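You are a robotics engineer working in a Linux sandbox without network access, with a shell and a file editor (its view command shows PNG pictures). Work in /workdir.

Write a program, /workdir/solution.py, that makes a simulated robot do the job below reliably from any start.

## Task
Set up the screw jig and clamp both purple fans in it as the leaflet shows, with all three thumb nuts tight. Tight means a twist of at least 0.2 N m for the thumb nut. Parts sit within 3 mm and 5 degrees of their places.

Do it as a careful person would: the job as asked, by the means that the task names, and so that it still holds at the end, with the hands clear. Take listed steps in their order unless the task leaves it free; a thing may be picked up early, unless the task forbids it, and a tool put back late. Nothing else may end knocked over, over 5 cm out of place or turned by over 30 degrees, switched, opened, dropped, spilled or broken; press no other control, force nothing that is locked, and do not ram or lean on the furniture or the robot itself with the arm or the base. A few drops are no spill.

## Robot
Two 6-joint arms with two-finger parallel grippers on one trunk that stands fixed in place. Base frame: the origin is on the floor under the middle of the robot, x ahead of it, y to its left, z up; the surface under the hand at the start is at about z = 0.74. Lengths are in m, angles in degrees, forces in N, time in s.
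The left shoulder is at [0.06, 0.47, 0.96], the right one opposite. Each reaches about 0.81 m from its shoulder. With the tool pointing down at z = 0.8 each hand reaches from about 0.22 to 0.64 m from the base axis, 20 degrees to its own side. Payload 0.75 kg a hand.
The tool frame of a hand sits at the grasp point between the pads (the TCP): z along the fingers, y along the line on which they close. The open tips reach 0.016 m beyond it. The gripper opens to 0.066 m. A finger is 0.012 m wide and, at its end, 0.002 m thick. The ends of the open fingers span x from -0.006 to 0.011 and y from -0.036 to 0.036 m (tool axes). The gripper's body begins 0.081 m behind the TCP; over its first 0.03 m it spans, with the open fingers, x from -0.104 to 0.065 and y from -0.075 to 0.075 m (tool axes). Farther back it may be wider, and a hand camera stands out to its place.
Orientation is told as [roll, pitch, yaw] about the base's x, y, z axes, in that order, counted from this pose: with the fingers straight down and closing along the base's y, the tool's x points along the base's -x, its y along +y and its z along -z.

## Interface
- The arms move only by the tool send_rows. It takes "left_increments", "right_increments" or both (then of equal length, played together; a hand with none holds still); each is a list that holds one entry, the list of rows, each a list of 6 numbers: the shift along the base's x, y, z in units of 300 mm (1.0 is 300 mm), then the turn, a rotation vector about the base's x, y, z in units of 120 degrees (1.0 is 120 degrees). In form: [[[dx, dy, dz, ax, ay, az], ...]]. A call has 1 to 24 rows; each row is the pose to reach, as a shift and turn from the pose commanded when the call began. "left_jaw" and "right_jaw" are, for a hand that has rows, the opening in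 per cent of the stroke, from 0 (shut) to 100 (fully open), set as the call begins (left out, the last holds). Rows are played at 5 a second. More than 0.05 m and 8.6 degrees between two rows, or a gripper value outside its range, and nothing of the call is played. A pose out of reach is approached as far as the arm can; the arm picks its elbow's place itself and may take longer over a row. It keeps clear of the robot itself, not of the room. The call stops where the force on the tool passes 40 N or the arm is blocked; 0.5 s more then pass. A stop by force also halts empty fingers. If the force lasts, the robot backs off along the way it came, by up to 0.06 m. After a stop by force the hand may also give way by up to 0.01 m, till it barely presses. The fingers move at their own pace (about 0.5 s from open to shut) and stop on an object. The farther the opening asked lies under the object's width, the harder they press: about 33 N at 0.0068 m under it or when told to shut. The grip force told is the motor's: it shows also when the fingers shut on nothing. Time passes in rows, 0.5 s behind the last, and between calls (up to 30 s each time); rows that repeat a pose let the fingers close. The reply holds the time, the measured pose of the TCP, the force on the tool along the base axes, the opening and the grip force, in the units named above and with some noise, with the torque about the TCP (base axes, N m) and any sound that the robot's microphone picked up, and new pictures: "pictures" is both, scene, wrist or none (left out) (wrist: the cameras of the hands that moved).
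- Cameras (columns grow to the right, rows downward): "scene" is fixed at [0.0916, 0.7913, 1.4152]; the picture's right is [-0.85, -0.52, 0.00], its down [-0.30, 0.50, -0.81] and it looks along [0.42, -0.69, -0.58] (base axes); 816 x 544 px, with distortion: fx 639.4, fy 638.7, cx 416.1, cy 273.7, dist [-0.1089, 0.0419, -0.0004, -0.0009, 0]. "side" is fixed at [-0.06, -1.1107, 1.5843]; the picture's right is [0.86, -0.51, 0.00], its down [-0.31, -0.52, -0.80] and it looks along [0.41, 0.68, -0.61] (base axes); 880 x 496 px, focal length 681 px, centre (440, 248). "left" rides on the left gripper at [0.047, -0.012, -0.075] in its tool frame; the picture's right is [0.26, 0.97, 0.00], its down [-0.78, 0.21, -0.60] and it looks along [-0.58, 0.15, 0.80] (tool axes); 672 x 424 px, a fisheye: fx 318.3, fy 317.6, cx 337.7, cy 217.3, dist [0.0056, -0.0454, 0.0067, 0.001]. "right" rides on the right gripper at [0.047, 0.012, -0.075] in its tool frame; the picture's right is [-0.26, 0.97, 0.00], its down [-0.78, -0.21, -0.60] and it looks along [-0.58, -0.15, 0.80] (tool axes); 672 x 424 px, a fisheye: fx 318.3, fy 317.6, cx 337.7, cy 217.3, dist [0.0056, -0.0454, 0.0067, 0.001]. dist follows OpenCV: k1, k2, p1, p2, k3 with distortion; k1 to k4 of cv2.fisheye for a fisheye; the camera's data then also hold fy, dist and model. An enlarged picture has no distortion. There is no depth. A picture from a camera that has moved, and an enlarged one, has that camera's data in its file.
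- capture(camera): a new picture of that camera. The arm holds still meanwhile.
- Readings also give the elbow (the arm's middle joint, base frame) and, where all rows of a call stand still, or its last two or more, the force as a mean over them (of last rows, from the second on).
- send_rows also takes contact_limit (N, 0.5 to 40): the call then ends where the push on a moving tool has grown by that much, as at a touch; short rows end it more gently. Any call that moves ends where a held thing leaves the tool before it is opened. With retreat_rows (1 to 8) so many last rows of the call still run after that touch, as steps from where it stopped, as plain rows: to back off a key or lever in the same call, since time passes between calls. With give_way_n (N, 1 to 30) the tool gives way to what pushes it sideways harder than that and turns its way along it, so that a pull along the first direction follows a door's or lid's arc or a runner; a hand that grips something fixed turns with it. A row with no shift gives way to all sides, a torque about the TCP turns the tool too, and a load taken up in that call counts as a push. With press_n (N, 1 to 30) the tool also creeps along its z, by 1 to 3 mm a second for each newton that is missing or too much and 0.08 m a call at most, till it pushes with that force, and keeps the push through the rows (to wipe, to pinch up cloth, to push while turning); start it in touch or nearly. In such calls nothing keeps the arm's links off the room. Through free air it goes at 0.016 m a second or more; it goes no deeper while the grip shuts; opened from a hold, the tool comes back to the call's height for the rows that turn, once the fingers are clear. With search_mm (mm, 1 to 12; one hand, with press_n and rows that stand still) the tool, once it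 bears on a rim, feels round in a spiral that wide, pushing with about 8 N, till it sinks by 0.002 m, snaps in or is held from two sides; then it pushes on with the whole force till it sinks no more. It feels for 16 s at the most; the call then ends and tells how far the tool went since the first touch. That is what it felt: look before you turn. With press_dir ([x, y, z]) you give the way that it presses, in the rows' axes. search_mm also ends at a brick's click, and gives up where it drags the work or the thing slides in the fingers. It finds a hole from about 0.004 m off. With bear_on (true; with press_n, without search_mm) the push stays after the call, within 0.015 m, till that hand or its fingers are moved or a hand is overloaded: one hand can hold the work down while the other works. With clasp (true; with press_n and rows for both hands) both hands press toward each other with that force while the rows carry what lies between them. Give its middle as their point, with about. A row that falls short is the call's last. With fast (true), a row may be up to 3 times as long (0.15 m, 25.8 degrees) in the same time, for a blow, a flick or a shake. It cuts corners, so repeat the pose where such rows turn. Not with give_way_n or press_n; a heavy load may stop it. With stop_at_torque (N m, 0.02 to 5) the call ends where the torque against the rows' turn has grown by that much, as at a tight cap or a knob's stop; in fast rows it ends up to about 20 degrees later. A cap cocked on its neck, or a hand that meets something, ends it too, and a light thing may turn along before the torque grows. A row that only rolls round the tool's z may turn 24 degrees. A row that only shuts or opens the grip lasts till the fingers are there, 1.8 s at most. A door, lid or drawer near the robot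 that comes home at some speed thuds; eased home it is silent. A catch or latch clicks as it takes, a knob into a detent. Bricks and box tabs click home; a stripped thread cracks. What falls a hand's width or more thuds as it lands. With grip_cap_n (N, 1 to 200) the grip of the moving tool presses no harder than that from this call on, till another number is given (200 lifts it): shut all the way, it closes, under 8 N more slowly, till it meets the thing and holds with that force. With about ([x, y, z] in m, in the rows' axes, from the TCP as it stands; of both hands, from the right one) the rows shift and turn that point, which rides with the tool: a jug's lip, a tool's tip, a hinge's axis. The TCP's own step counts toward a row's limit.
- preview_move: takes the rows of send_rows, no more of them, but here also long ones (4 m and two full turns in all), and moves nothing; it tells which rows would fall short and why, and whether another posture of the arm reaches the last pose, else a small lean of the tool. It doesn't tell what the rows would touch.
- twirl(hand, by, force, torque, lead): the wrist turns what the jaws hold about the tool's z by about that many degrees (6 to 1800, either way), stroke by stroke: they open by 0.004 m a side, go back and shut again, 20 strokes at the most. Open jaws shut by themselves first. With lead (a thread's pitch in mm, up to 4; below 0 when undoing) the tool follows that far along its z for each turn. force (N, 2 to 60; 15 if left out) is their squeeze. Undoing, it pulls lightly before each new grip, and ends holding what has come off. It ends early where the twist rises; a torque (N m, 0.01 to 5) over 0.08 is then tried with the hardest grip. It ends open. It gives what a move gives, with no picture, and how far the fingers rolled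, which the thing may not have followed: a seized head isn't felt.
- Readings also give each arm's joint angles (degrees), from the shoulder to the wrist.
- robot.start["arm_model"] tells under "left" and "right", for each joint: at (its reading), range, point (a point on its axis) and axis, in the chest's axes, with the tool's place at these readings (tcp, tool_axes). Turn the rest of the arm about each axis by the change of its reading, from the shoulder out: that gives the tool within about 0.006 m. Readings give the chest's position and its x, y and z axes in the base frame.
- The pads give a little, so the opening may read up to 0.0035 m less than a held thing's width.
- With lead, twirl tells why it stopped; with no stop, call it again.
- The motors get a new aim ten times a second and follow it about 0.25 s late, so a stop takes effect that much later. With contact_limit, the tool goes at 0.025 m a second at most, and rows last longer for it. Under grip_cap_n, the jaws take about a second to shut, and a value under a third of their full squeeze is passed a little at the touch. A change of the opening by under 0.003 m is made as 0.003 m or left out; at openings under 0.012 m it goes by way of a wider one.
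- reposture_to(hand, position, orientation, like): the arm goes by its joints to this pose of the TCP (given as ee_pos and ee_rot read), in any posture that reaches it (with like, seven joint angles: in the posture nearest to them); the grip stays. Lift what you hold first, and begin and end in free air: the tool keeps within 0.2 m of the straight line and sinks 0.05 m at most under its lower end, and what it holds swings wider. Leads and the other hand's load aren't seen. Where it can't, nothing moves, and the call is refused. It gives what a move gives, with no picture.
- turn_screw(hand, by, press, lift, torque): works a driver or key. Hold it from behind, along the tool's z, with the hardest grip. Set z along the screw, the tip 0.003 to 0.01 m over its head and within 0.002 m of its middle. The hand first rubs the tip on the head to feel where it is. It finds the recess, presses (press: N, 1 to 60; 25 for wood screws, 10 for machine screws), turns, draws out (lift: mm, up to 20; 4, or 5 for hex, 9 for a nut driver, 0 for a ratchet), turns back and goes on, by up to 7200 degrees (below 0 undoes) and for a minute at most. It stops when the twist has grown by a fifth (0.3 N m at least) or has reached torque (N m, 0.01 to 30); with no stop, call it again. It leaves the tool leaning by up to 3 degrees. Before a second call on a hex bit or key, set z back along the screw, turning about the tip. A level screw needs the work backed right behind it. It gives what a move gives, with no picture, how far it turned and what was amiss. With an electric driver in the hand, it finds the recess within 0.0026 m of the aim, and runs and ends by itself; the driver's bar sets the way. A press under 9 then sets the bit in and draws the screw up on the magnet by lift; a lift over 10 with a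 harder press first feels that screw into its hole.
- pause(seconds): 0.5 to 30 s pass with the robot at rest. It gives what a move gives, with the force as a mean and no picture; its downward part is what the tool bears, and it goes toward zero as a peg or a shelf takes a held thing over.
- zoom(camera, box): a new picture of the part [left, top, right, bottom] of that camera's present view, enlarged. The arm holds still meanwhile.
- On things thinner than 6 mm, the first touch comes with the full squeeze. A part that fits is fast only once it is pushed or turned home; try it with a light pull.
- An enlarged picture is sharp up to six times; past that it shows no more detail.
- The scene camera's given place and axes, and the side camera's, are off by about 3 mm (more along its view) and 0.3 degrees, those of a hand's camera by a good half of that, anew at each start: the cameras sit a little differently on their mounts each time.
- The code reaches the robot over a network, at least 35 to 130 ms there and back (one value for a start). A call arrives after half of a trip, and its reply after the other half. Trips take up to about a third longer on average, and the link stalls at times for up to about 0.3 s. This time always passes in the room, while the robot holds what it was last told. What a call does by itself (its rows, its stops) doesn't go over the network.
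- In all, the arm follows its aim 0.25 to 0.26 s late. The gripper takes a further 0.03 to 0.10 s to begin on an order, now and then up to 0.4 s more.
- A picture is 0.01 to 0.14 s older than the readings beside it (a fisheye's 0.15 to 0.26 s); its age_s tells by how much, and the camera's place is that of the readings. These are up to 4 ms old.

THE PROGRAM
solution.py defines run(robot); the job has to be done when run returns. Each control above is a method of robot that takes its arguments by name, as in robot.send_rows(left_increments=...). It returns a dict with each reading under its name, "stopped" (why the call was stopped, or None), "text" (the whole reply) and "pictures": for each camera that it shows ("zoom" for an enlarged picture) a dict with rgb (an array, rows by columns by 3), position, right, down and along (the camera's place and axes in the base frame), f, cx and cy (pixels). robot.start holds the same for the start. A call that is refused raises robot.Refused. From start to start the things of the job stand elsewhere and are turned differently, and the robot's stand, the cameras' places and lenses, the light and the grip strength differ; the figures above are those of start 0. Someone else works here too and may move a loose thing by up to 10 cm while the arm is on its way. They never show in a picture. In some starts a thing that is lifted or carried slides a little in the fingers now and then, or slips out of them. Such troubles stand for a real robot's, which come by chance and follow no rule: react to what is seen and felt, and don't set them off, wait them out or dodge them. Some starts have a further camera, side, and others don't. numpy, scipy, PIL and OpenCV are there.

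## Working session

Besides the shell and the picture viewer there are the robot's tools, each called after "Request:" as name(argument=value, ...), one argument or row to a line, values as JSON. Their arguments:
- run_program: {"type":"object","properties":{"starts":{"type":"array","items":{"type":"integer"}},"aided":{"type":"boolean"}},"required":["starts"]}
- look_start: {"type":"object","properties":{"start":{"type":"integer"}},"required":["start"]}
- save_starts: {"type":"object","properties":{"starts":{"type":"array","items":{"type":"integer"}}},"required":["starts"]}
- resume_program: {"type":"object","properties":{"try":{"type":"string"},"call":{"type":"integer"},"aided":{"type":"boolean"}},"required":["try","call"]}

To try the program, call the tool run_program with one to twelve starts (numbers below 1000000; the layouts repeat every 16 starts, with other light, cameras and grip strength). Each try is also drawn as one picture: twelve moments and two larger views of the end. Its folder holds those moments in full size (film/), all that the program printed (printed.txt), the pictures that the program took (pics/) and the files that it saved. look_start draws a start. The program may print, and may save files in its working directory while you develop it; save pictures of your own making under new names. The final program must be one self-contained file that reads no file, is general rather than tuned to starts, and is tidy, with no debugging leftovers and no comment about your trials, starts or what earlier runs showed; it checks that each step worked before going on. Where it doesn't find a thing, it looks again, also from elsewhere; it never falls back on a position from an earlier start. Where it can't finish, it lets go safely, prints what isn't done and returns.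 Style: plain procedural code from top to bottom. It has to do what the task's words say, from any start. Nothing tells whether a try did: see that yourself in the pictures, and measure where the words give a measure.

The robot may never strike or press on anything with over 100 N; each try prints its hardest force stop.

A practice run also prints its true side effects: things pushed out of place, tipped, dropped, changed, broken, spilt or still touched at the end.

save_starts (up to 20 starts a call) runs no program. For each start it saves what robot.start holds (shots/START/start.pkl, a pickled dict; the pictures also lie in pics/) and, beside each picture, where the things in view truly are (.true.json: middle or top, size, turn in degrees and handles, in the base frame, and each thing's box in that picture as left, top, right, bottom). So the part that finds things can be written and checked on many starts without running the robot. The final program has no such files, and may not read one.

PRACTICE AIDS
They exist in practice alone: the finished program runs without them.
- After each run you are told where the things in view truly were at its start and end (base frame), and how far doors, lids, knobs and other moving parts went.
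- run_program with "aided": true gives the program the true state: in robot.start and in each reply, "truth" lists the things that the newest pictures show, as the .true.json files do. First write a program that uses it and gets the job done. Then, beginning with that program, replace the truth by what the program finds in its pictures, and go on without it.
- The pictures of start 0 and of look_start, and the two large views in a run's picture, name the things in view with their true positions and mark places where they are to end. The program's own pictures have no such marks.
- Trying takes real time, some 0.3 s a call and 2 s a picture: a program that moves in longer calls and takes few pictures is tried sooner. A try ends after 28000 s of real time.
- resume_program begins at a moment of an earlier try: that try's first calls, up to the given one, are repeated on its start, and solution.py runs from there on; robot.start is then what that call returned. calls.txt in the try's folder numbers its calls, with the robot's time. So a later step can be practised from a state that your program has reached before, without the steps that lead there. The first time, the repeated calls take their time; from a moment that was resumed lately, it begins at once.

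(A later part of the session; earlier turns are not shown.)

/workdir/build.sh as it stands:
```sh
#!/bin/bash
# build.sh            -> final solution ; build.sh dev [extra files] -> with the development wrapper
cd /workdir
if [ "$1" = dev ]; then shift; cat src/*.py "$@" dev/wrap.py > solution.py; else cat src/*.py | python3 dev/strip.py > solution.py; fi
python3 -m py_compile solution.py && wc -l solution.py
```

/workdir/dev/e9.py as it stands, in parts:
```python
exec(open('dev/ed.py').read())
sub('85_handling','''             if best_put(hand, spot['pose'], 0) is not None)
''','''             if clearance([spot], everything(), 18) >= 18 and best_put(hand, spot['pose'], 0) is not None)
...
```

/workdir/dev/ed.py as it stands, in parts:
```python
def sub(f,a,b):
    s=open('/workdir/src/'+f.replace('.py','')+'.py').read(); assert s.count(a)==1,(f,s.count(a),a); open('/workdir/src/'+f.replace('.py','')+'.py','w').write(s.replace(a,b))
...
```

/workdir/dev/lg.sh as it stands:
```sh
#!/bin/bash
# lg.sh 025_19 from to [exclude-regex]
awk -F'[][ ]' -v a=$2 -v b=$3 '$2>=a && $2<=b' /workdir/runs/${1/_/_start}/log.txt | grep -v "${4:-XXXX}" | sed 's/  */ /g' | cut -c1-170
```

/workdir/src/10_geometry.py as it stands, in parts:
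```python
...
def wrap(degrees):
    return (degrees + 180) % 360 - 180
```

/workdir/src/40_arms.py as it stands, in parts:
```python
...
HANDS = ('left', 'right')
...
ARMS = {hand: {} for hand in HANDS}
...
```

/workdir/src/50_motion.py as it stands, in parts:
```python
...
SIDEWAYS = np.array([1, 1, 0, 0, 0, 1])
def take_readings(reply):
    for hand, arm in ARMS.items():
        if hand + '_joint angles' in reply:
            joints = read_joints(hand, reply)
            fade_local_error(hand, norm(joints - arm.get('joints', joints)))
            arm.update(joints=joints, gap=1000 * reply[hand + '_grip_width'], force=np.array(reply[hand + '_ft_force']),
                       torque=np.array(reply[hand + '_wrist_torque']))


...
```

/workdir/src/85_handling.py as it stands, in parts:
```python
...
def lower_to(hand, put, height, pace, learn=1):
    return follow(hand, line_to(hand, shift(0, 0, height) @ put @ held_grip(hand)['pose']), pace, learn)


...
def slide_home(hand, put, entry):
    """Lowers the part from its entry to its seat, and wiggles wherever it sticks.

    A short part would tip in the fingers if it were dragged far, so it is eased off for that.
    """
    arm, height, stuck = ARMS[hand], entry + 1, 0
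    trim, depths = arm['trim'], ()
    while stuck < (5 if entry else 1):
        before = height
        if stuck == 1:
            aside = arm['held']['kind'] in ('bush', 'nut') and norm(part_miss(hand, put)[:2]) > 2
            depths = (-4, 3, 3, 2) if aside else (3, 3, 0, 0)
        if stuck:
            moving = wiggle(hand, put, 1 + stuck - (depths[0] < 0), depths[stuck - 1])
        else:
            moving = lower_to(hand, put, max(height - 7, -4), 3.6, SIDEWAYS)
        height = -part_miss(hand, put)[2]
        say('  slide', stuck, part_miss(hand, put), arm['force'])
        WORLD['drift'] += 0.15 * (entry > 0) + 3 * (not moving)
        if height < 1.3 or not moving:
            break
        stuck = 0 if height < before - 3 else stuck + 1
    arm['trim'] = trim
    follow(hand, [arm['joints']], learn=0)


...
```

```bash
cd /workdir; cat src/90_nuts.py src/95_run.py src/82_tracking.py
```

```text
# ---------------------------------------------------------------- tightening the nuts
# The hand turns a nut in strokes about the stud. Where the arm cannot reach it from straight
# above, the tool leans and swings round the stud.

THREAD, PITCH, NOTCH, NUT_GAP = 7.5, 1.25, 6, 40


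def tight_reading(grip):
    """The twist that a tight nut shows. The joints' friction is in it, and more so where the tool leans."""
    return 0.28 + 0.001 * angle_between(grip[:3, 2], DOWN[2, :3])


def longest_stroke(seat):
    """The hand and its grips, a notch apart, along the longest clockwise stroke round the nut at this place."""
    best, best_score, others = None, -np.inf, all_but(seat)
    for hand, lean in itertools.product(HANDS, (0, 30, 35, 40, 45, 50, 55)):
        grips = [turn('z', -yaw) @ grip_at(0, 4.5, 0, lean) for yaw in range(0, 360, NOTCH)]
        costs = [strain(hand, seat @ grip) for grip in grips]
        good = [cost < 2.6 and room_for(hand, shift(0, 0, -THREAD) @ seat @ grip, NUT_GAP, others) > 3 for cost, grip in zip(costs, grips)]
        for first in np.flatnonzero(good):
            run = list(itertools.takewhile(good.__getitem__, np.arange(first, first + 41) % len(grips)))
            score = len(run) - lean / 8 - np.mean([costs[i] for i in run])
            if len(run) > 4 and score > best_score:
                best, best_score = (hand, [grips[i] for i in run]), score
    return best


def sight_nut(hand, nut):
    """Measures how far down its stud the nut has come. Returns its pose, or None if the picture does not show it."""
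    view = look(hand)
    locked = lock_on_plate(view)
    part = moved([nut], WORLD['plate'])[0]
    result = best_fit(placed(view), [part], all_but(part['pose']), doubt_about(part, part['pose'], (0.8, 0.8, 1.5, 0.3, 0.3, 0)), 0.7)
    change = to_twist(result['motion'], middle(part))[:3]
    say('  nut', result['share'], result['count'], change, nut['pose'][2, 3] + change[2], truth('nut'))
    if not locked or result['share'] < 0.5:
        return None
    nut['pose'] = shift(0, 0, change[2]) @ nut['pose']
    return shift(*change) @ part['pose']


def stroke_nut(hand, pose, grips, notches):
    """Grips the nut and turns it, so many notches at a time, till it resists. Returns the greatest twist felt, or None."""
    arm, tight, twist, done = ARMS[hand], tight_reading(grips[0]), None, 0
    if not settle(hand, pose @ grips[0], 2, 8):
        return None
    set_gap(hand, 0)
    offset = invert(pose @ grips[0]) @ tool_of(hand)
    while done < len(grips) - 1 and (twist or 0) < tight and abs(arm['gap'] - WIDTHS['nut']) < (2.4 if done else 3.5):
        path = [joints_for(hand, pose @ grip @ offset) for grip in grips[done + 1:done + 1 + notches]]
        done += len(path)
        free = follow(hand, path, learn=0, **({'stop_at_torque': 0.32} if notches > 3 else {}))
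        twist = max(twist or 0, arm['torque'][2]) if free else tight
        say('  stroke', done, arm['gap'], arm['torque'] * 100, arm['force'], difference(pose @ grips[done] @ offset, tool_of(hand)))
    WORLD['drift'] += 0.4
    set_gap(hand, NUT_GAP)
    done = np.argmin([norm(difference(pose @ grip, tool_of(hand))[3:]) for grip in grips])
    follow(hand, [joints_for(hand, pose @ grip) for grip in grips[done::-1]])
    return twist


def tighten(nut):
    """Runs a nut down its stud and turns it on till it has resisted in three strokes. Tells whether it did."""
    bottom, choice, firm = nut['pose'][2, 3] - THREAD, longest_stroke(WORLD['plate'] @ nut['pose']), 0
    resisted = False
    for _ in range(6 if choice else 0):
        hand, grips = choice
        say('  arc', hand, len(grips), angle_between(grips[0][:3, 2], DOWN[2, :3]))
        travel(hand, shift(0, 0, LET_GO) @ WORLD['plate'] @ nut['pose'] @ grips[0])
        set_gap(hand, NUT_GAP)
        for _ in range(14 + 500 // len(grips)):
            pose = sight_nut(hand, nut)
            left = nut['pose'][2, 3] - bottom
            if pose is None:
                break
            if resisted:
                twist = stroke_nut(hand, pose, grips[max(len(grips) // 2 - 5, 0):][:10], 3)
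            elif left < 1.2:
                twist = stroke_nut(hand, pose, grips, 3)
            else:
                twist = stroke_nut(hand, pose, grips[:int((left - 0.7) / PITCH * 360 / NOTCH)], len(grips))
            if twist is None:
                break
            firm = firm + 1 if twist >= tight_reading(grips[0]) and left < 2.5 else max(firm - 1, 0)
            resisted = firm or resisted and left < 0.6
            if firm == 3:
                break
        rise(hand, LET_GO)
        if firm == 3:
            return True
        WORLD['drift'] += 3
        say('NOTE nut again')
        look_at(WORLD['plate'][:3, 3])
    return False

# ---------------------------------------------------------------- the job

def carry_out(plan, kind_entry):
    """Makes one planned move and notes where the part then is."""
    thing, hand = plan['thing'], plan['grip']['hand']
    lift = 22 + kind_entry * (thing['height'] != TABLE)
    if not (pick(plan, lift) and place(hand, plan['put'], plan['entry'])):
        recover(hand)
    elif 'seat' in plan:
        note_seat(hand, thing['kind'], plan['seat'])
    else:
        note_spot(hand, plan['spot'], thing.get('moves', 0) + 1)
    if WORLD['drift'] >= LOST_PLATE:
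        look_at(WORLD['plate'][:3, 3])


def fill_seats(kind, entry, seats):
    """One step of the leaflet. Tells whether all its parts are in place."""
    idle = 0
    for _ in range(5 * len(seats) + 10):
        empty = [seat for seat in seats if not any((thing['seat'] == seat).all() for thing in WORLD['seated'] if thing['kind'] == kind)]
        if not empty:
            return True
        say('MARK', kind)
        if not seek(kind, len(seats) - len(empty) + 1) or idle > 2:
            break
        plan = plan_move(kind, entry, empty)
        if plan:
            say('  plan', plan['grip']['hand'], plan['cost'], 'seat' in plan, to_twist(plan['grip']['pose'] @ DOWN), plan['take']['pose'][:3, 3], plan['put'][:3, 3], plan['take']['askew'])
            carry_out(plan, entry)
        else:
            say('NOTE no plan')
            look_again(kind, idle)
            idle += 1
    return False


def look_again(kind, side):
    """When no move is found, the parts of a kind are looked for anew."""
    for thing in [thing for thing in WORLD['loose'] if thing['kind'] == kind and 'entry' not in thing]:
        view = look_at(middle(thing), side)
        if view:
            forget(thing)
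            lose(kind, middle(thing))
            refresh(view)


def do_job():
    """Returns what is not done, or None."""
    if not survey():
        return 'the jig plate was not found, so nothing was set up'
    for number, (kind, entry, seats) in enumerate(STEPS):
        if not fill_seats(kind, entry, seats):
            return 'not all in place: ' + ', '.join(step[0] for step in STEPS[number:]) + '; no nut is tight'
    slack = 0
    for nut in known('nut'):
        say('MARK', 'tighten')
        slack += not tighten(nut)
    return f'{slack} of the thumb nuts could not be tightened' if slack else None


def run(robot):
    wake_up(robot)
    try:
        undone = do_job()
    except robot.Refused as refusal:
        undone = f'the job stopped at a refused call ({refusal})'
    for hand in HANDS:
        recover(hand)
        park(hand)
    print('Not done: ' + undone if undone else 'Done: both fans are clamped in the jig and all three thumb nuts are tight.')

# ---------------------------------------------------------------- keeping track of things

def is_loose(thing):
    return any(other is thing for other in WORLD['loose'])


def lose(kind, place):
    WORLD['lost'].append((kind, np.r_[place[:2], ground_height(place)]))


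def refresh(view):
    """Follows the things that have shifted a little, forgets those that are gone, and adds the new ones."""
    view = placed(view)
    for thing in list(WORLD['loose']):
        if norm(middle(thing) - view['pose'][:3, 3]) < 340 and 'entry' not in thing:
            others = everything(thing) + held_things(view['owner'], view['tool'])
            match, shown = overlap(view, thing, others)
            if shown > 0.5 and match < 0.6:
                seen = refit(view, thing, (4, 4, 1.5, 0.3, 0.3, 4), others)
                say('  refit', thing['kind'], middle(thing), middle(seen['thing']), seen['score'], seen['shown'])
                if seen['score'] > 0.85:
                    thing.update(seen['thing'])
                elif seen['shown'] > 0.5 and seen['share'] < 0.8:
                    forget(thing)
                    lose(thing['kind'], middle(thing))
    notice([view])


def look_at(point, side=0):
    """Looks at a point from over the table, from one of several sides. Returns the view, if there is one."""
    sides = []
    for hand in sorted(HANDS, key=lambda hand: -SIDE[hand] * point[1]):
        for tool in vantages(hand, point, 260) if len(sides) <= side and not ARMS[hand]['held'] else ():
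            if all(norm(difference(tool, other)[3:]) > 50 for _, other in sides):
                sides.append((hand, tool))
            if len(sides) > side:
                break
    if not sides or not travel(*sides[-1]):
        return None
    set_gap(sides[-1][0], STROKE)
    view = look(sides[-1][0])
    found = not lock_on_plate(view, 250) and spot_plate([view])
    if found:
        WORLD.update(plate=level(found[1], PLATE_TOP), drift=2)
        lock_on_plate(view)
    return placed(view)


def seek(kind, count, everywhere=True):
    """Looks about till this many parts of a kind are known: where one was lost, then all over the table."""
    lost = [place for other, place in WORLD['lost'][::-1] if other == kind][:2]
    side = np.sign(sum(thing['pose'][1, 3] for thing in known(kind) if is_loose(thing)) or 1)
    grid = [np.array([x, y * sign, TABLE]) for sign in (side, -side) for y in (300, 500, 120) for x in (380, 620)]
    looks = [(place, side) for side in range(3) for place in lost]
    if everywhere:
        looks += [(place, side) for side in range(2) for place in grid + [WORLD['plate'][:3, 3]]]
    for place, side in looks:
        if len(known(kind)) >= count:
            break
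        say('  seeking', kind, place, side)
        view = look_at(place, side)
        if view:
            refresh(view)
    return len(known(kind)) >= count
```

```bash
cd /workdir; ls runs | tail -5; dev/lg.sh 028_27 478 496 | cut -c1-170; cat dev/q9.py
```

```text
025_start33
025_start34
026_start10
027_start33
028_start27
[478 821] settle [-0.1 0.5 0.9 0.3 0.1 -0. ]
[479 822] gripped 13.6 [-0.4 0.3 1.5 0.2 0.2 0.1]
[481 824] held 0.91 92 [-0.3 0.2 -1.4 -0.3 -0.5 0. ] 0.88
[481 824] way left [0.0]
[483 827] lock left 0.88 242 0.67 0.33 [ 0.1 -0.7 -0.1 -0.1 -0. 0. ]
[483 827] held 0.9 94 [ 0.1 0.1 0.4 -0.1 0.9 0. ] 0.88
[484 828] near [ 0. 0.3 -11.6 0. -0.5 0. ]
[485 830] slide 0 [-1.8 1.5 -9.2 0.5 0.1 0.1] [ 7.6 -5.3 1.3]
[486 834] slide 1 [ 1. -0.7 -8.3 0.2 0.1 0.2] [ 2.5 -1.2 -4. ]
[487 837] slide 2 [ 0.7 1.4 -11.3 0.4 0.2 0.2] [ 2.9 -3.1 -1. ]
[488 841] slide 3 [ -1. 1.6 -12.5 0.6 0.6 0.2] [ 5.4 -3.1 0.4]
[489 845] slide 4 [ -1.1 1. -15.4 0.7 0.9 -0.3] [ 2.2 -1.5 -0.3]
[491 846] held 0.96 90 [-0.8 -0. 0.1 0.1 -2.9 -0. ] 0.94
[491 846] home False [ -0.8 0.7 -15.6 2.2 3. -0.3] 15.65
[494 849] lock left 0.86 214 1.25 0.85 [-0.1 0.8 -1. 0.1 -0. 0.1]
[494 849] held 0.89 85 [-0.1 -0. 0.1 0.1 -0.1 -0. ] 0.86
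[495 851] near [ -1.7 2.3 -16.2 0.3 0.3 -0.1]
[496 852] near [ 0.5 0.2 -8.9 0. -0. -0. ]
exec(open('/workdir/dev/sv.py').read())
R=records('028_start27',False)
W,A,n,c=pickle.load(open('runs/028_start27/snap_0472.pkl','rb')); load_state(W,A); aim=A['left']['aim']
for i,(n,kw,d) in enumerate(R):
    if n=='send_rows' and 'left_increments' in kw:
        rows=[from_twist(np.array(r)*ROW_UNITS,aim[:3,3])@aim for r in kw['left_increments'][0]]; aim=rows[-1]
        js=np.array([ideal_joints(invert(shoulder_of('left'))@p)[0] for p in rows])
        if 482<=i+472<=500 or 557<=i+472<=565: print(i+472,'aim',aim[:3,3].round(1),'at',np.round(d['left_ee_pos'],4)*1000,'ja',js[-1,:3].round(1),'max',js[:,1].max().round(1),'j',read_joints('left',d)[:3].round(1),np.round(d['left_ft_force']))
```

```bash
cd /workdir; python3 dev/q9.py 2>&1 | cut -c1-200
```

```text
482 aim [543.  127.2 840.8] at [540.2 128.4 837.8] ja [-34.6  47.9 -32.3] max 47.9 j [-34.5  47.9 -31.8] [-8.  6. -1.]
484 aim [547.6 128.5 857.9] at [541.9 129.2 832.3] ja [-34.3  44.9 -29.6] max 44.9 j [-34.3  47.7 -30.1] [10. -7. -1.]
485 aim [546.8 126.8 847.9] at [543.3 128.2 830. ] ja [-34.5  45.7 -29.1] max 45.7 j [-34.3  47.6 -29.4] [ 8. -5.  1.]
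486 aim [545.6 127.8 851.9] at [540.6 130.4 829. ] ja [-34.5  45.1 -28.6] max 45.3 j [-34.3  47.  -28.1] [ 2. -1. -4.]
487 aim [546.3 127.3 848.9] at [540.7 128.3 832.1] ja [-34.5  45.5 -28.8] max 45.9 j [-34.5  47.  -28.6] [ 3. -3. -1.]
488 aim [546.8 128.2 845.9] at [542.4 128.2 833.3] ja [-34.4  45.6 -28.5] max 46.3 j [-34.4  46.8 -28.5] [ 5. -3.  0.]
489 aim [546.1 129.3 843.9] at [542.3 129.  836.3] ja [-34.4  45.5 -27.9] max 46.4 j [-34.4  46.3 -28.1] [ 2. -2. -0.]
490 aim [547.  126.5 859.9] at [541.3 129.7 836.6] ja [-34.5  44.1 -28.3] max 44.1 j [-34.4  46.3 -28.1] [ 2. -2. -3.]
492 aim [547.1 126.3 875.2] at [539.5 129.6 844.9] ja [-34.5  43.2 -29.6] max 43.7 j [-34.4  45.7 -28.8] [-1.  1. -4.]
493 aim [544.6 127.7 842.2] at [540.6 130.7 839.2] ja [-34.7  49.4 -35.8] max 49.4 j [-34.4  48.9 -34.3] [-9.  7. -1.]
495 aim [546.1 126.5 836.3] at [543.2 127.4 836.1] ja [-34.8  50.  -35.8] max 50.0 j [-34.6  49.7 -35. ] [-4.  2.  1.]
496 aim [542.6 129.8 829.8] at [541.  129.4 828.8] ja [-34.7  49.9 -34.3] max 49.9 j [-34.6  49.8 -33.8] [ 5. -1.  3.]
497 aim [542.9 130.  823. ] at [541.2 129.4 825.5] ja [-34.7  50.5 -34.1] max 50.5 j [-34.6  49.8 -33.2] [ 2. -2.  2.]
498 aim [543.2 130.2 818.1] at [541.3 129.4 820.6] ja [-34.7  50.9 -33.9] max 50.9 j [-34.7  50.3 -33.1] [-0.  0.  2.]
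499 aim [542.6 129.7 820.3] at [541.3 129.4 820.1] ja [-34.8  50.5 -33.6] max 50.5 j [-34.7  50.3 -33. ] [ 4. -3.  2.]
557 aim [393.6 124.5 841.9] at [390.2 126.4 842.7] ja [-49.2  23.5  14.1] max 23.5 j [-49.1  23.   14.7] [-3.  4.  0.]
559 aim [395.4 124.6 835.8] at [393.  125.9 838. ] ja [-49.4  24.5  14. ] max 24.5 j [-49.2  23.8  14.6] [-1.  2.  2.]
560 aim [396.  124.  825.3] at [394.  124.1 831.5] ja [-49.4  25.9  14. ] max 25.9 j [-49.4  24.8  14.5] [-5.  5.  8.]
561 aim [395.2 125.9 829.3] at [394.  124.3 831.7] ja [-49.3  25.1  14.4] max 25.3 j [-49.4  24.8  14.5] [ 1. -2.  4.]
562 aim [394.3 127.6 826.3] at [394.2 124.6 831.2] ja [-49.2  25.2  15. ] max 25.5 j [-49.4  24.6  15. ] [ 1. -3.  8.]
563 aim [393.2 129.2 823.3] at [393.1 126.2 831. ] ja [-49.2  25.3  15.5] max 25.7 j [-49.3  24.3  15.7] [-1. -1.  8.]
564 aim [392.9 129.8 821.3] at [393.  126.2 830. ] ja [-49.2  25.5  15.7] max 26.0 j [-49.4  24.3  15.9] [-0. -0. 10.]
565 aim [395.7 124.1 828.8] at [394.1 124.5 830.5] ja [-49.5  24.8  15.7] max 24.8 j [-49.4  24.3  16. ] [ 0. -1.  0.]
```

```bash
cd /workdir; cat dev/wrap.py; cat dev/strip.py; cat dev/ed.py
```

```text
# ======== development wrapper
import pickle as _pk, time as _tm, os as _os, traceback as _tb, glob as _gl
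class _Rec:
    def __init__(s,robot): s.r=robot; s.start=robot.start; s.Refused=robot.Refused; s.n=0; s.f=open('rec.pkl','wb'); s.dump('start',{},robot.start); s.clock=robot.start.get('clock',0)
    def dump(s,name,kw,reply):
        d={k:v for k,v in reply.items() if k!='pictures'}
        d['pictures']={c:dict(p,rgb=cv2.imencode('.png',p['rgb'],[cv2.IMWRITE_PNG_COMPRESSION,1])[1]) for c,p in reply.get('pictures',{}).items()}
        if d['pictures'] and 'plate' in WORLD and WORLD['plate'][2,3]>0: d['n']=s.n; d['state']=({k:v for k,v in WORLD.items() if k not in('robot','table')},ARMS)
        _pk.dump((name,kw,d),s.f); s.f.flush()
    def __getattr__(s,name):
        def call(**kw):
            reply=getattr(s.r,name)(**kw); s.n+=1; s.dump(name,kw,reply); s.last=reply; s.clock=reply.get('clock',s.clock)
            if reply.get('stopped'): say('STOPPED',name,reply['stopped'])
            return reply
        return call
_LOG=open('log.txt','w')
np.set_printoptions(precision=1,suppress=True,linewidth=200)
def say(*a):
    r=WORLD.get('robot'); print('[%d %.0f]'%(r.n,r.clock) if r else '',*[round(float(x),2) if isinstance(x,(float,np.floating)) else x for x in a],file=_LOG,flush=True)
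    if a[0]=='MARK':
        _pk.dump(({k:v for k,v in WORLD.items() if k not in('robot','bare')},ARMS,r.n,r.clock),open('snap_%04d.pkl'%r.n,'wb'))
        if globals().get('STOP_AT')==a[1]: raise SystemError('dev stop')
_run=run
def run(robot):
    global wake_up,survey
    t=_tm.time(); c=_tm.process_time(); rec=_Rec(robot)
    if rec.clock>1:
        k=_os.getcwd().split('start')[-1].split('_')[0]; table=None
        for f in sorted(_gl.glob('/workdir/runs/*_start%s/snap_*.pkl'%k),reverse=True):
            W,A,n,clock=_pk.load(open(f,'rb')); table=W['table'] if table is None else table
            if abs(clock-rec.clock)<0.6 and f.split('/')[-2]!=_os.getcwd().split('/')[-1]: break
        else:
            W=None
            for f in sorted(_gl.glob('/workdir/runs/*_start%s/rec.pkl'%k),reverse=True)[1:]:
                fh=open(f,'rb')
                try:
                    while W is None:
                        d=_pk.load(fh)[2]; clock=d.get('clock',clock)
                        if 'state' in d and abs(clock-rec.clock)<0.45: (W,A),n=d['state'],d.get('n',0); W['table']=table
                except Exception: pass
                if W: break
        WORLD.update(W,robot=rec); [ARMS[h].update(A[h]) for h in HANDS]; rec.n=n; say('RESUMED',f); [WORLD.setdefault('drift',0),WORLD.update(lost=WORLD.get('lost') if isinstance(WORLD.get('lost'),list) else [])]; [t.setdefault('seat',t['pose']) for t in WORLD['seated']]; [a.setdefault('held',None) for a in ARMS.values()]
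        wake_up=lambda r:None; survey=lambda:True
    try: _run(rec)
    except Exception as e:
        say('Error',_tb.format_exc()[-900:] if 'dev stop' not in str(e) else 'dev stop'); print(repr(e))
    say('real',_tm.time()-t,'cpu',_tm.process_time()-c,'MB',__import__('resource').getrusage(0).ru_maxrss//1024)
def txt(r): return ' | '.join(l for l in r['text'].split('\n') if not l.startswith(('left','right','chest','clock')))[:330]
def truth(name): return [(t['centre'],t['yaw'],t['tilt']) for t in WORLD['robot'].last.get('truth',[]) if name in t['name']]
import sys,re
lines=[l for l in sys.stdin.read().split('\n') if not re.match(r'\s*(if [^:]*: )?say\(',l)]
text=re.sub(r'\n{4,}','\n\n\n','\n'.join(lines))
text=re.sub(r'([^\n])\n\n(# -{20})',r'\1\n\n\n\2',text)
assert 'say(' not in text and 'truth' not in text
sys.stdout.write(text.rstrip()+'\n')
def sub(f,a,b):
    s=open('/workdir/src/'+f.replace('.py','')+'.py').read(); assert s.count(a)==1,(f,s.count(a),a); open('/workdir/src/'+f.replace('.py','')+'.py','w').write(s.replace(a,b))
def block(f,first,nxt,new):
    s=open('/workdir/src/'+f.replace('.py','')+'.py').read(); a=s.index(first); b=s.index(nxt,a+1) if nxt else len(s); open('/workdir/src/'+f.replace('.py','')+'.py','w').write(s[:a]+new+s[b:])
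```

```bash
cd /workdir; cat src/70_plan.py src/75_travel.py src/80_survey.py
```

```text
# ---------------------------------------------------------------- choosing hands and grips
# A grip is the tool's pose in the part's frame. The tool may lean about the line on which the
# fingers close, which adds to the arm's reach.

# For each part: its width between the fingers, and its holds. A hold tells where along the part
# it lies, how far over the part's foot the fingertips stay, and what it costs.
WIDTHS = {'pin': 12, 'saddle': 22, 'tail stop': 16, 'fan': 36, 'sleeve': 20, 'bridge': 30, 'bush': 15, 'clamp bar': 42, 'nut': 27.5}
HOLDS = {'pin': [(0, 21, 0), (0, 28, 1.5)], 'saddle': [(-24, 4, 0), (24, 4, 0)],
         'tail stop': [(0, 4, 0), (-22, 4, 1), (22, 4, 1)], 'fan': [(-64, 11, 0), (-80, 11, 0.5)],
         'sleeve': [(0, 13, 0)], 'bridge': [(0, 1.5, 0), (-25, 1.5, 1.5), (25, 1.5, 1.5)], 'bush': [(0, 12, 0)],
         'clamp bar': [(0, 1, 0), (-20, 1, 0.8), (20, 1, 0.8), (-40, 1, 3), (-56, 1, 7), (-68, 1, 12)], 'nut': [(0, 5.5, 0)]}
# Holds for a part that lies or stands on its head: height, yaw, the tool's mean lean, and the width between the fingers.
TURNING = {'pin': [(26, 0, 45, 12), (20, 0, 90, 12)], 'sleeve': [(18, 0, 45, 20), (16, 0, 90, 20)],
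           'bush': [(16, 0, 45, 15), (14.5, 0, 90, 15), (11.5, 0, 135, 15)],
           'nut': [(10.5, 0, 45, 27.5), (10.5, 0, 90, 27.5), (7.5, 0, 135, 27.5)],
           'saddle': [(9.5, 90, 45, 60), (9, 90, 90, 60), (8, 90, 135, 60)]}
# For each step of the leaflet: the part, the height over its seat at which it enters, and its seats on the plate.
STEPS = [('pin', 12, [shift(x, 92.3, -12) for x in (-99.3, -24.7, 24.7, 99.3)]),
         ('saddle', 12, [shift(x, -61.5, 0) for x in (-62, 62)]),
         ('tail stop', 12, [shift(0, -96.5, 0)]),
         ('fan', 26, [shift(x, 55, 0) @ turn('z', 90) for x in (-62, 62)]),
         ('sleeve', 57, [shift(x, -61.5, 0) for x in (-118, 118)]),
         ('bridge', 24.5, [shift(0, -61.5, 32.5)]),
         ('bush', 9.5, [shift(x, -61.5, 33) for x in (-72.5, -51.5, 51.5, 72.5)]),
         ('clamp bar', 22.5, [shift(0, 55, 42.2)]),
         ('nut', 7, [shift(-118, -61.5, 50), shift(118, -61.5, 50), shift(0, 55, 57.7)])]
FULL_REACH, HOVER, LET_GO, OPEN_BY = 602, 10, 30, 10


def pointing(place, yaw=0, lean=0):
    return shift(*place) @ turn('z', yaw) @ turn('y', -lean) @ DOWN


def points_down(tool):
    return tool[2, 2] < -0.45


def grip_at(x, tips, yaw, lean):
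    """The grip whose fingertips stay this far over the part's foot."""
    grip = pointing((x, 0, 0), yaw, lean) @ shift(-3.4, 0, -8)
    return shift(0, 0, tips - apply(grip, [(-1.5, 0, 15.5), (8.35, 0, 15.5)])[:, 2].min()) @ grip


def grips_of(kind):
    """Each grip has its hand, the tool's pose, its cost, and the width that it spans."""
    grips = []
    leans = (-40, -20, 0, 10, 20, 30, 40, 45, 50, 55, 60)
    for (x, tips, cost), yaw, lean in itertools.product(HOLDS[kind], (0, 180) if kind == 'fan' else (0,), leans):
        grips.append((grip_at(x, tips, yaw, lean), cost + (lean / 30) ** 2 + 1.5 * (lean < 0), WIDTHS[kind]))
    for (height, yaw, lean, width), sign, more in itertools.product(TURNING.get(kind, ()), (-1, 1), (-10, 0, 10)):
        grips.append((pointing((0, 0, height), yaw, sign * (lean + more)) @ shift(-3.4, 0, -13), 8 + width / 5 * (yaw > 0), width))
    if kind == 'fan':
        for tilt, yaw, lean in itertools.product((-22, 22), (0, 180), (20, 30, 40)):
            grip = shift(-70, 0, 19.5) @ turn('x', tilt) @ pointing((0, 0, 0), yaw, lean) @ shift(-3.4, 0, -9)
            grips.append((grip, 7 + (lean / 30) ** 2, 39.4))
    return [{'hand': hand, 'pose': pose, 'cost': cost, 'width': width} for hand in HANDS for pose, cost, width in grips
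            if clearance([thing_at(hand + ' palm', pose)], [thing_at(kind, np.eye(4))]) > 6.5]


GRIPS = {kind: grips_of(kind) for kind in HOLDS}


def like_poses(kind, pose, step=12):
    """The poses in which the part looks the same."""
    yaws = (0,) if kind == 'fan' else range(0, 360, step) if on_end(thing_at(kind, pose)) else (0, 180)
    rolled = (-160, -20, 20, 160) if kind in ROUND and len(yaws) == 2 and step < 12 else ()
    poses = [pose @ turn('z', yaw) for yaw in (*yaws, *rolled)]
    if kind in ('pin', 'sleeve') and abs(pose[2, 2]) < 0.9:
        poses += [other @ shift(0, 0, SHAPES[kind]['high'][2]) @ turn('y', 180) for other in poses]
    return poses


def stand_room(tool):
    """How much nearer the hand may come to the robot's stand and the feet of the arms."""
    points = np.array([(0, 35, -3), (0, 57, -72), (45, 18, -84), (-92, 16, -113)])
    points = apply(tool, np.vstack([points, points * (1, -1, 1)]))
    top = np.where(np.abs(np.abs(points[:, 1]) - 470) < 90, 865, 810)
    return np.hypot(np.maximum(points[:, 0] - 161, 0), np.maximum(points[:, 2] - top, 0)).min() - 33


def strain(hand, tool):
    """How awkward the pose is for the arm; infinite if it is beyond it."""
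    joints, reach = rough_joints(hand, tool)
    if reach > FULL_REACH or (joints < LIMITS[0]).any() or (joints > LIMITS[1]).any() or joints[4] < 12:
        return np.inf
    room = min(stand_room(tool), stand_room(read_frames(hand, joints)[6])) if tool[0, 3] < 350 else np.inf
    ends = np.maximum([(reach - 540) / 30, (reach - 590) / 6, (joints[1] - 64.5) / 2, (22 - joints[4]) / 8, (25 - room) / 7], 0)
    return ends @ ends + (joints[3] / 90) ** 2 + (joints[5] / 180) ** 4 if room > -5 else np.inf


def backed_off(tool, share=1.0):
    """The pose from which the hand comes down on a part."""
    return shift(0, 0, share * 20) @ tool @ shift(0, 0, -share * 35)


def opening(width):
    return min(width + OPEN_BY, STROKE)


def room_for(hand, tool, gap, things):
    """How far the hand stays from these things; the fingertips may come closer to the table and the plate."""
    shapes = hand_things(hand, tool, gap)
    lows = [apply(shape['pose'], SHAPES[shape['kind']]['cloud'])[:, 2].min() - TABLE for shape in shapes]
    return min(lows[2] - 3, 4 * lows[0] + 4, 4 * lows[1] + 4, clearance(shapes, things, 8))


def crowding(place, grip, stance, taking):
    """The cost of working in this stance, for lack of room or of reach on the way in and out."""
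    hand, tool, others = grip['hand'], stance['pose'] @ grip['pose'], place['others']
    above = shift(0, 0, place['entry'] + HOVER) @ tool
    empty = [tool] + [backed_off(tool, share) if taking else shift(0, 0, share * LET_GO) @ tool for share in (0.5, 1)]
    cost, room = max(strain(hand, above) - strain(hand, tool), 0) + 0.1 * strain(hand, empty[2]), 8
    if stance['askew']:
        room = min(clearance([thing_at(place['kind'], stance['pose'])], others, 8),
                   room_for(hand, tool, STROKE, [thing_at(place['kind'], place['pose'])]) - 1)
    for pose, gap in [(pose, stance['gap']) for pose in empty] + [(above, grip['width'])]:
        if cost < np.inf and room > place['least room']:
            room = min(room, room_for(hand, pose, gap, others))
    return cost + (max(6 - room, 0) / 2.5) ** 2 if room > place['least room'] else np.inf


def station(kind, pose, entry, others, grips, thorough=False):
    """A place where a part is taken or put, with the stances in which each grip reaches it, the easiest first.

    A thorough station also lets the fingers open less, or take a long part askew: it swings into line as they close.
    """
    options, likes = {}, like_poses(kind, pose, 4 if thorough else 12)
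    swings = (0, -15, 15, -25, 25, -35, 35) if thorough and not entry and kind not in ROUND else (0,)
    for number, grip in enumerate(grips):
        stances = []
        for like, swing in itertools.product(likes if norm((pose - shoulder_of(grip['hand']))[:2, 3]) < 850 else [], swings):
            if points_down(like @ grip['pose']):
                like = from_twist(np.eye(6)[5] * swing, apply(like @ grip['pose'], (3.4, 0, 8))) @ like if swing else like
                cost = strain(grip['hand'], like @ grip['pose']) + (10 + abs(swing) / 5 if swing else 0)
                stances.append({'cost': cost, 'pose': like, 'askew': swing != 0, 'gap': STROKE if swing else opening(grip['width'])})
                if thorough and not entry and not swing:
                    stances.append(dict(stances[-1], cost=cost + 6, gap=grip['width'] + 5))
        stances = sorted((stance for stance in stances if stance['cost'] < np.inf), key=lambda stance: stance['cost'])
        if stances:
            options[number] = stances
    return {'kind': kind, 'pose': pose, 'entry': entry, 'others': others, 'grips': grips, 'options': options, 'checked': {},
            'least room': 0 if thorough else 1}


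def best_stance(place, number, taking):
    """The cheapest stance in which a grip takes the part from a station, or puts it there."""
    if (number, taking) not in place['checked']:
        best = {'cost': np.inf}
        for stance in place['options'].get(number, ()):
            if stance['cost'] < best['cost'] and (taking or not stance['askew']):
                cost = stance['cost'] + crowding(place, place['grips'][number], stance, taking)
                best = dict(stance, cost=cost) if cost < best['cost'] else best
        place['checked'][number, taking] = best
    return place['checked'][number, taking]


def plan_carry(source, goal, limit):
    """The cheapest way to carry a part from one station to another, if it costs less than the limit."""
    grips, plan = source['grips'], None
    bounds = {number: grips[number]['cost'] + 0.5 * stances[0]['cost'] + goal['options'][number][0]['cost']
              for number, stances in source['options'].items() if number in goal['options']}
    for number in sorted(bounds, key=bounds.get):
        if bounds[number] >= limit:
            break
        put = best_stance(goal, number, False)
        take = best_stance(source, number, True) if put['cost'] < np.inf else put
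        if grips[number]['cost'] + 0.5 * take['cost'] + put['cost'] < limit:
            limit = grips[number]['cost'] + 0.5 * take['cost'] + put['cost']
            plan = {'cost': limit, 'grip': grips[number], 'number': number, 'take': take, 'put': put['pose']}
    return plan


def best_grips(place, count, taking, rest=UPRIGHT):
    """The cheapest grips at a station that also suit the part at this rest, each with the cost of its stance added."""
    grips, likes, best = place['grips'], like_poses(place['kind'], rest, 360), []
    for number in sorted(place['options'], key=lambda number: grips[number]['cost'] + place['options'][number][0]['cost']):
        if len(best) < count and any(points_down(like @ grips[number]['pose']) for like in likes):
            cost = grips[number]['cost'] + best_stance(place, number, taking)['cost']
            best += [dict(grips[number], cost=cost)] * int(cost < np.inf)
    return best


def is_free(spot, others):
    """Whether a part can be set down there: on the bare table or the plate, and clear of the other things."""
    shape = SHAPES[spot['kind']]
    half = (shape['high'] - shape['middle']) * (0.8, 0.5, 0) + 15
    foot = apply(spot['pose'], shape['middle'] + box(np.linspace(-1, 1, 7), (-1, 0, 1), (0,)) * half)
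    if spot['height'] == TABLE:
        ground = lookup(WORLD['table'], (foot[:, :2] - WORKPLACE[0]) / CELL).all()
    else:
        ground = (np.abs(apply(invert(WORLD['plate']), foot)[:, :2]) < (145, 86)).all()
    return ground and clearance([spot], others[1:], 12) >= 12 and clearance(moved([spot], shift(0, 0, 9)), others[:1], 8) >= 8


def stopovers(kind, rest, others, near, *grip_sets):
    """Free spots for a part near a place, first those that suit one grip of each set."""
    yaws = (0,) if on_end(thing_at(kind, rest)) else range(0, 360, 15)
    x, y, yaw = (values.ravel() for values in np.meshgrid(range(210, 640, 10), range(-440, 441, 20), yaws))
    costs = 0.003 * np.hypot(x - near[0], y - near[1])
    for grips in grip_sets:
        options = [np.full(len(x), np.inf)]
        for grip, like in itertools.product(grips, like_poses(kind, rest)):
            tool, shoulder = like @ grip['pose'], shoulder_of(grip['hand'])[:3, 3]
            wrist = apply(tool, (0, 0, -200))
            flat = complex(*wrist[:2]) * np.exp(1j * np.radians(yaw)) + x + 1j * y - complex(*shoulder[:2])
            reach = np.hypot(np.abs(flat), wrist[2] + TABLE - shoulder[2])
            askew = wrap(yaw + bearing(tool[:3, 1]) - 90 - np.angle(flat, deg=True))
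            if points_down(tool):
                options.append(grip['cost'] + (np.maximum(np.abs(reach - 430) - 100, 0) / 30) ** 2 + (askew / 90) ** 2)
        costs = costs + np.min(options, 0)
    found = []
    on_plate = (np.abs(apply(invert(WORLD['plate']), np.c_[x, y, 0 * x])[:, :2]) < (145, 125)).all(1)
    costs[on_plate & (len(yaws) > 1)] = np.inf
    for other, place in WORLD['lost']:
        costs[missing(other) & (np.hypot(x - place[0], y - place[1]) < 40)] = np.inf
    for i in np.argsort(costs)[:min(8000, np.isfinite(costs).sum())]:
        spot = loose_thing(kind, rest, shift(x[i], y[i], ground_height((x[i], y[i], TABLE))) @ turn('z', yaw[i]))
        if all(norm(difference(spot['pose'], other)) > 35 for other in found) and is_free(spot, others):
            found.append(spot['pose'])
            yield spot


def source_of(thing, thorough):
    """The station at which a loose thing is taken. Grips that have failed on it cost more."""
    failed = thing.get('failed', ())
    grips = [dict(grip, cost=grip['cost'] + 5 * failed.count(number) + 3 * len(failed))
             for number, grip in enumerate(GRIPS[thing['kind']])]
    return station(thing['kind'], thing['pose'], thing.get('entry', 0), everything(thing), grips, thorough)


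def plan_filling(things, entry, seats, thorough):
    """The next move towards filling the first of these seats: straight there, or by way of one stopover."""
    kind, sources = things[0]['kind'], [source_of(thing, thorough) for thing in things]
    put = WORLD['plate'] @ seats[0]
    goal = station(kind, put, entry, everything(*things[:len(things) == 1]), GRIPS[kind], thorough)
    best, limit = None, np.inf
    for thing, source in zip(things, sources):
        plan = plan_carry(source, goal, limit)
        if plan:
            best, limit = dict(plan, thing=thing, seat=seats[0], entry=entry), plan['cost']
    pairs = [pair for pair in zip(things, sources) if limit > 7 and best_grips(pair[1], 1, True)]
    for thing, source in sorted(pairs, key=lambda pair: norm((pair[0]['pose'] - put)[:3, 3]))[:2]:
        spare = [dict(loose_thing(kind, UPRIGHT, WORLD['plate'] @ seat), entry=entry) for seat in seats[1:]]
        spare = [spot for spot in spare if kind != 'nut' and 'entry' not in thing and clearance([spot], WORLD['loose'], 3) >= 3]
        free = stopovers(kind, RESTS[kind][0], everything(thing), put[:3, 3], best_grips(source, 6, True), best_grips(goal, 6, False))
        for count, spot in enumerate(itertools.chain(spare, free)):
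            if count > (6 if best else 25):
                break
            between = station(kind, spot['pose'], spot.get('entry', 0), everything(thing), GRIPS[kind])
            extra = 3 + 4 * thing.get('moves', 0) + 1.5 * ('entry' in spot)
            second = plan_carry(between, goal, limit - extra)
            first = second and plan_carry(source, between, limit - extra - second['cost'])
            if first:
                limit = first['cost'] + second['cost'] + extra
                best = dict(first, thing=thing, spot=spot, entry=spot.get('entry', 0), cost=limit)
    return best


def plan_easing(thing):
    """A move that brings a thing nearer the middle of the table: upright, or else lying so that the next move can set it up."""
    kind, others, plans = thing['kind'], everything(thing), []
    source = dict(source_of(thing, True), **{'least room': -2.4})
    onward = [grip for grip in GRIPS[kind] if points_down(grip['pose'])]
    for rest in RESTS[kind][:2]:
        spots = stopovers(kind, rest, others, (380, 0.3 * thing['pose'][1, 3]), best_grips(source, 8, True, rest), onward)
        for spot in itertools.islice(spots, 60):
            if angle_between(spot['pose'][:3, 2], thing['pose'][:3, 2]) > 20 or norm(middle(spot) - middle(thing)) > 40:
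                between = station(kind, spot['pose'], 0, others, GRIPS[kind])
                plan, next_grips = plan_carry(source, between, np.inf), best_grips(between, 1, True)
                if plan and next_grips:
                    plans.append(dict(plan, thing=thing, spot=spot, entry=0, cost=plan['cost'] + next_grips[0]['cost']))
            if len(plans) == 8:
                break
        if plans:
            return min(plans, key=lambda plan: plan['cost'])
    return None


def plan_move(kind, entry, seats):
    """The next move towards filling these seats. A part on the plate comes first, and so does the farthest seat."""
    things = [thing for thing in WORLD['loose'] if thing['kind'] == kind]
    side = sum(thing['pose'][1, 3] - WORLD['plate'][1, 3] for thing in things if 'moves' not in thing)
    home = shoulder_of('left' if side > 0 else 'right')
    seats = sorted(seats, key=lambda seat: -norm((WORLD['plate'] @ seat - home)[:2, 3]))
    on_plate = [[thing] for thing in things if thing['height'] != TABLE or thing.get('leaning')]
    for group in on_plate + [things] * (len(things) > len(on_plate)):
        for first in range(len(seats)):
            plans = [plan_filling(group, entry, seats[first:], False)]
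            if not plans[0] or plans[0]['cost'] > 30:
                plans.append(plan_filling(group, entry, seats[first:], True))
            if any(plans):
                return min(filter(None, plans), key=lambda plan: plan['cost'])
        plan = next(filter(None, map(plan_easing, sorted(group, key=lambda thing: thing.get('moves', 0)))), None)
        if plan:
            return plan
    return None

# ---------------------------------------------------------------- finding a way

def moving_things(hand, joints):
    tool = true_frames(hand, joints)[6]
    return hand_things(hand, tool, ARMS[hand]['gap']) + held_things(hand, tool)


def lowest(things):
    return min(apply(thing['pose'], SHAPES[thing['kind']]['cloud'])[:, 2].min() for thing in things)


def raised(hand, joints, height, elbow):
    """The posture with the elbow bent this far at least, and the shoulder lifted till hand and load are over this height."""
    joints = joints.copy()
    bend = max(elbow - joints[2], 0)
    joints[1:3] += (-0.6 * bend, bend)
    while lowest(moving_things(hand, joints)) < height and joints[1] > LIMITS[0, 1]:
        joints[1] -= 1
    return joints


def least_room(hand, path):
    """How far the hand and its load stay clear of the margin, which narrows towards both ends of the path."""
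    arm, things, least = ARMS[hand], everything(), 0
    ends = [true_frames(hand, joints)[6][:3, 3] for joints in (arm['joints'], path[-1])]
    for first, last in zip([arm['joints'], *path], path):
        for joints in joint_steps(hand, first, last, 14):
            shapes = moving_things(hand, joints)
            margin = min(22, 0.25 * min(norm(shapes[2]['pose'][:3, 3] - end) for end in ends))
            rooms = lowest(shapes) - TABLE, clearance(shapes, things, margin), stand_room(shapes[2]['pose']) + 5
            least = min(least, min(rooms) - margin)
    return least


def way_to(hand, goal):
    """The lowest of several ways to a pose that is clear of everything, or else the roomiest."""
    start, end, ways = ARMS[hand]['joints'], joints_for(hand, goal), []
    for height, elbow in ((805, -90), (830, -90), (860, -90), (860, 0), (890, 25), (890, 50), (940, 65)):
        path = [raised(hand, start, height, -90), raised(hand, start, height, elbow),
                raised(hand, end, height, elbow), raised(hand, end, height, -90), end]
        path = [joints for joints, before in zip(path, [start, *path]) if norm(joints - before) > 0.01] or [end]
        ways.append((least_room(hand, path), -len(ways), path))
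        if ways[-1][0] >= 0:
            break
    say('  way', hand, [round(float(way[0]), 1) for way in ways])
    return max(ways, key=lambda way: way[:2])[2]


def rise(hand, height):
    return follow(hand, line_to(hand, shift(0, 0, height) @ tool_of(hand)), 10)


def lift_clear(hand):
    """Lifts the hand straight up while it is close to anything."""
    for _ in range(3):
        shapes = moving_things(hand, ARMS[hand]['joints'])
        if clearance(shapes, everything(), 4) < 4 or lowest(shapes) < TABLE + 10:
            rise(hand, 22)


def travel(hand, goal):
    """Goes to a pose, after the other arm has made room."""
    for other in HANDS:
        if other != hand:
            park(other)
    ARMS[hand]['parked'] = False
    lift_clear(hand)
    return follow(hand, way_to(hand, goal), 32)


def parking_place(hand):
    return pointing((250, 480 * SIDE[hand], 1020), 0, -15)


def park(hand):
    for _ in range(3):
        if not ARMS[hand]['parked']:
            lift_clear(hand)
            ARMS[hand]['parked'] = follow(hand, way_to(hand, parking_place(hand)))


def vantages(hand, point, distance):
    """Poses from which the hand's camera looks at a point, the easiest first."""
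    poses, mount = [], ARMS[hand]['mount']
    for yaw, lean, extra in itertools.product(range(-150, 181, 30), (-30, -15, 0, 15, 30), (0, 60, 120)):
        tool = pointing(point, yaw, lean)
        tool = shift(*point - apply(tool @ mount, (0, -0.12 * distance, distance + extra))) @ tool
        poses.append((strain(hand, tool) + ((lean + 10) / 30) ** 2 + extra / 30, tool))
    for cost, tool in sorted(poses, key=lambda pair: pair[0]):
        if cost < np.inf and tool[2, 3] > TABLE + 60 and clearance(hand_things(hand, tool, STROKE), everything(), 25) >= 25:
            yield tool

# ---------------------------------------------------------------- the survey

SURVEY = [(300, 120, -20), (300, 310, -20), (300, 500, -20), (360, 500, 0), (360, 310, 0), (350, 120, 0),
          (450, 120, 10), (450, 310, 15), (450, 500, 15)]


def views_from(hand, stands):
    views = []
    for x, y, lean in stands:
        follow(hand, [joints_for(hand, pointing((x, y * SIDE[hand], 1020), 0, lean))])
        views.append(look(hand))
    return views


def calibrate(hand):
    """Looks at the plate from three sides."""
    done = []
    for tool in vantages(hand, WORLD['plate'][:3, 3], 250):
        if all(norm(difference(tool, other)[3:]) > 50 for other in done) and travel(hand, tool):
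            done.append(tool)
            view = look(hand)
            lock_on_plate(view)
            yield view
        if len(done) == 3:
            return


def survey():
    """Finds the plate, the leaflet, the loose things and the table. Tells whether the plate was found."""
    home = {hand: [joints_for(hand, parking_place(hand))] for hand in HANDS}
    views = []
    follow('right', home['right'])
    for hand in HANDS:
        own = views_from(hand, SURVEY)
        found = spot_plate(own)
        if not found:
            own += views_from(hand, [(400, 200, -10), (380, 20, 0), (450, 40, 25), (380, 300, 25)])
            found = spot_plate(own)
        if not found:
            return False
        ARMS[hand]['parked'] = follow(hand, home[hand])
        if hand == HANDS[0]:
            WORLD['plate'] = level(found[1], PLATE_TOP)
        learn_from_plate(*found)
        for view in by_plate_in_view([placed(view) for view in own], WORLD['plate']):
            if view['joints'] is not found[0]['joints']:
                lock_on_plate(view)
        balance_white(hand, [placed(view) for view in own])
        views += own
    WORLD['fixed'] = [spot_leaflet([placed(view) for view in views])]
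    for hand in HANDS[::-1]:
        views += calibrate(hand)
    views = [placed(view) for view in views]
    WORLD['fixed'] = [spot_leaflet(views)]
    notice(views)
    WORLD['table'] = map_table(views)
    return True
```

```bash
cd /workdir; python3 - <<'E'
exec(open('dev/ed.py').read())
sub('85_handling',"""        else:
            moving = lower_to(hand, put, max(height - 7, -4), 3.6, SIDEWAYS)
""","""        else:
            arm['way'][1] = 1
            moving = lower_to(hand, put, max(height - 7, -4), 3.6, SIDEWAYS)
""")
sub('85_handling',"if height < 1.3 or not moving:","if height < (3 if stuck > 1 else 1.3) or not moving:")
sub('50_motion',"""arm.update(joints=joints, gap=1000 * reply[hand + '_grip_width'], force=np.array(reply[hand + '_ft_force']),
                       torque=np.array(reply[hand + '_wrist_torque']))""","""arm.update(joints=joints, gap=1000 * reply[hand + '_grip_width'], torque=np.array(reply[hand + '_wrist_torque']))""")
s=open('dev/wrap.py').read()
s=s.replace("_run=run\n","""_tr=take_readings
def take_readings(reply):
    _tr(reply)
    for h in HANDS:
        if h+'_ft_force' in reply: ARMS[h]['force']=np.array(reply[h+'_ft_force'])
_run=run
""")
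open('dev/wrap.py','w').write(s)
E
grep -n "'force'" src/*.py | grep -v 'say('; ./build.sh dev; python3 dev/lint.py; cp -r src bak/src_run029; df -h /workdir | tail -1; du -sh runs
```

```text
2180 solution.py
unused ['dump', 'txt', '__init__', '__getattr__']
/dev/vda        252G  6.9G   75G   9% /
5.3G	runs
```

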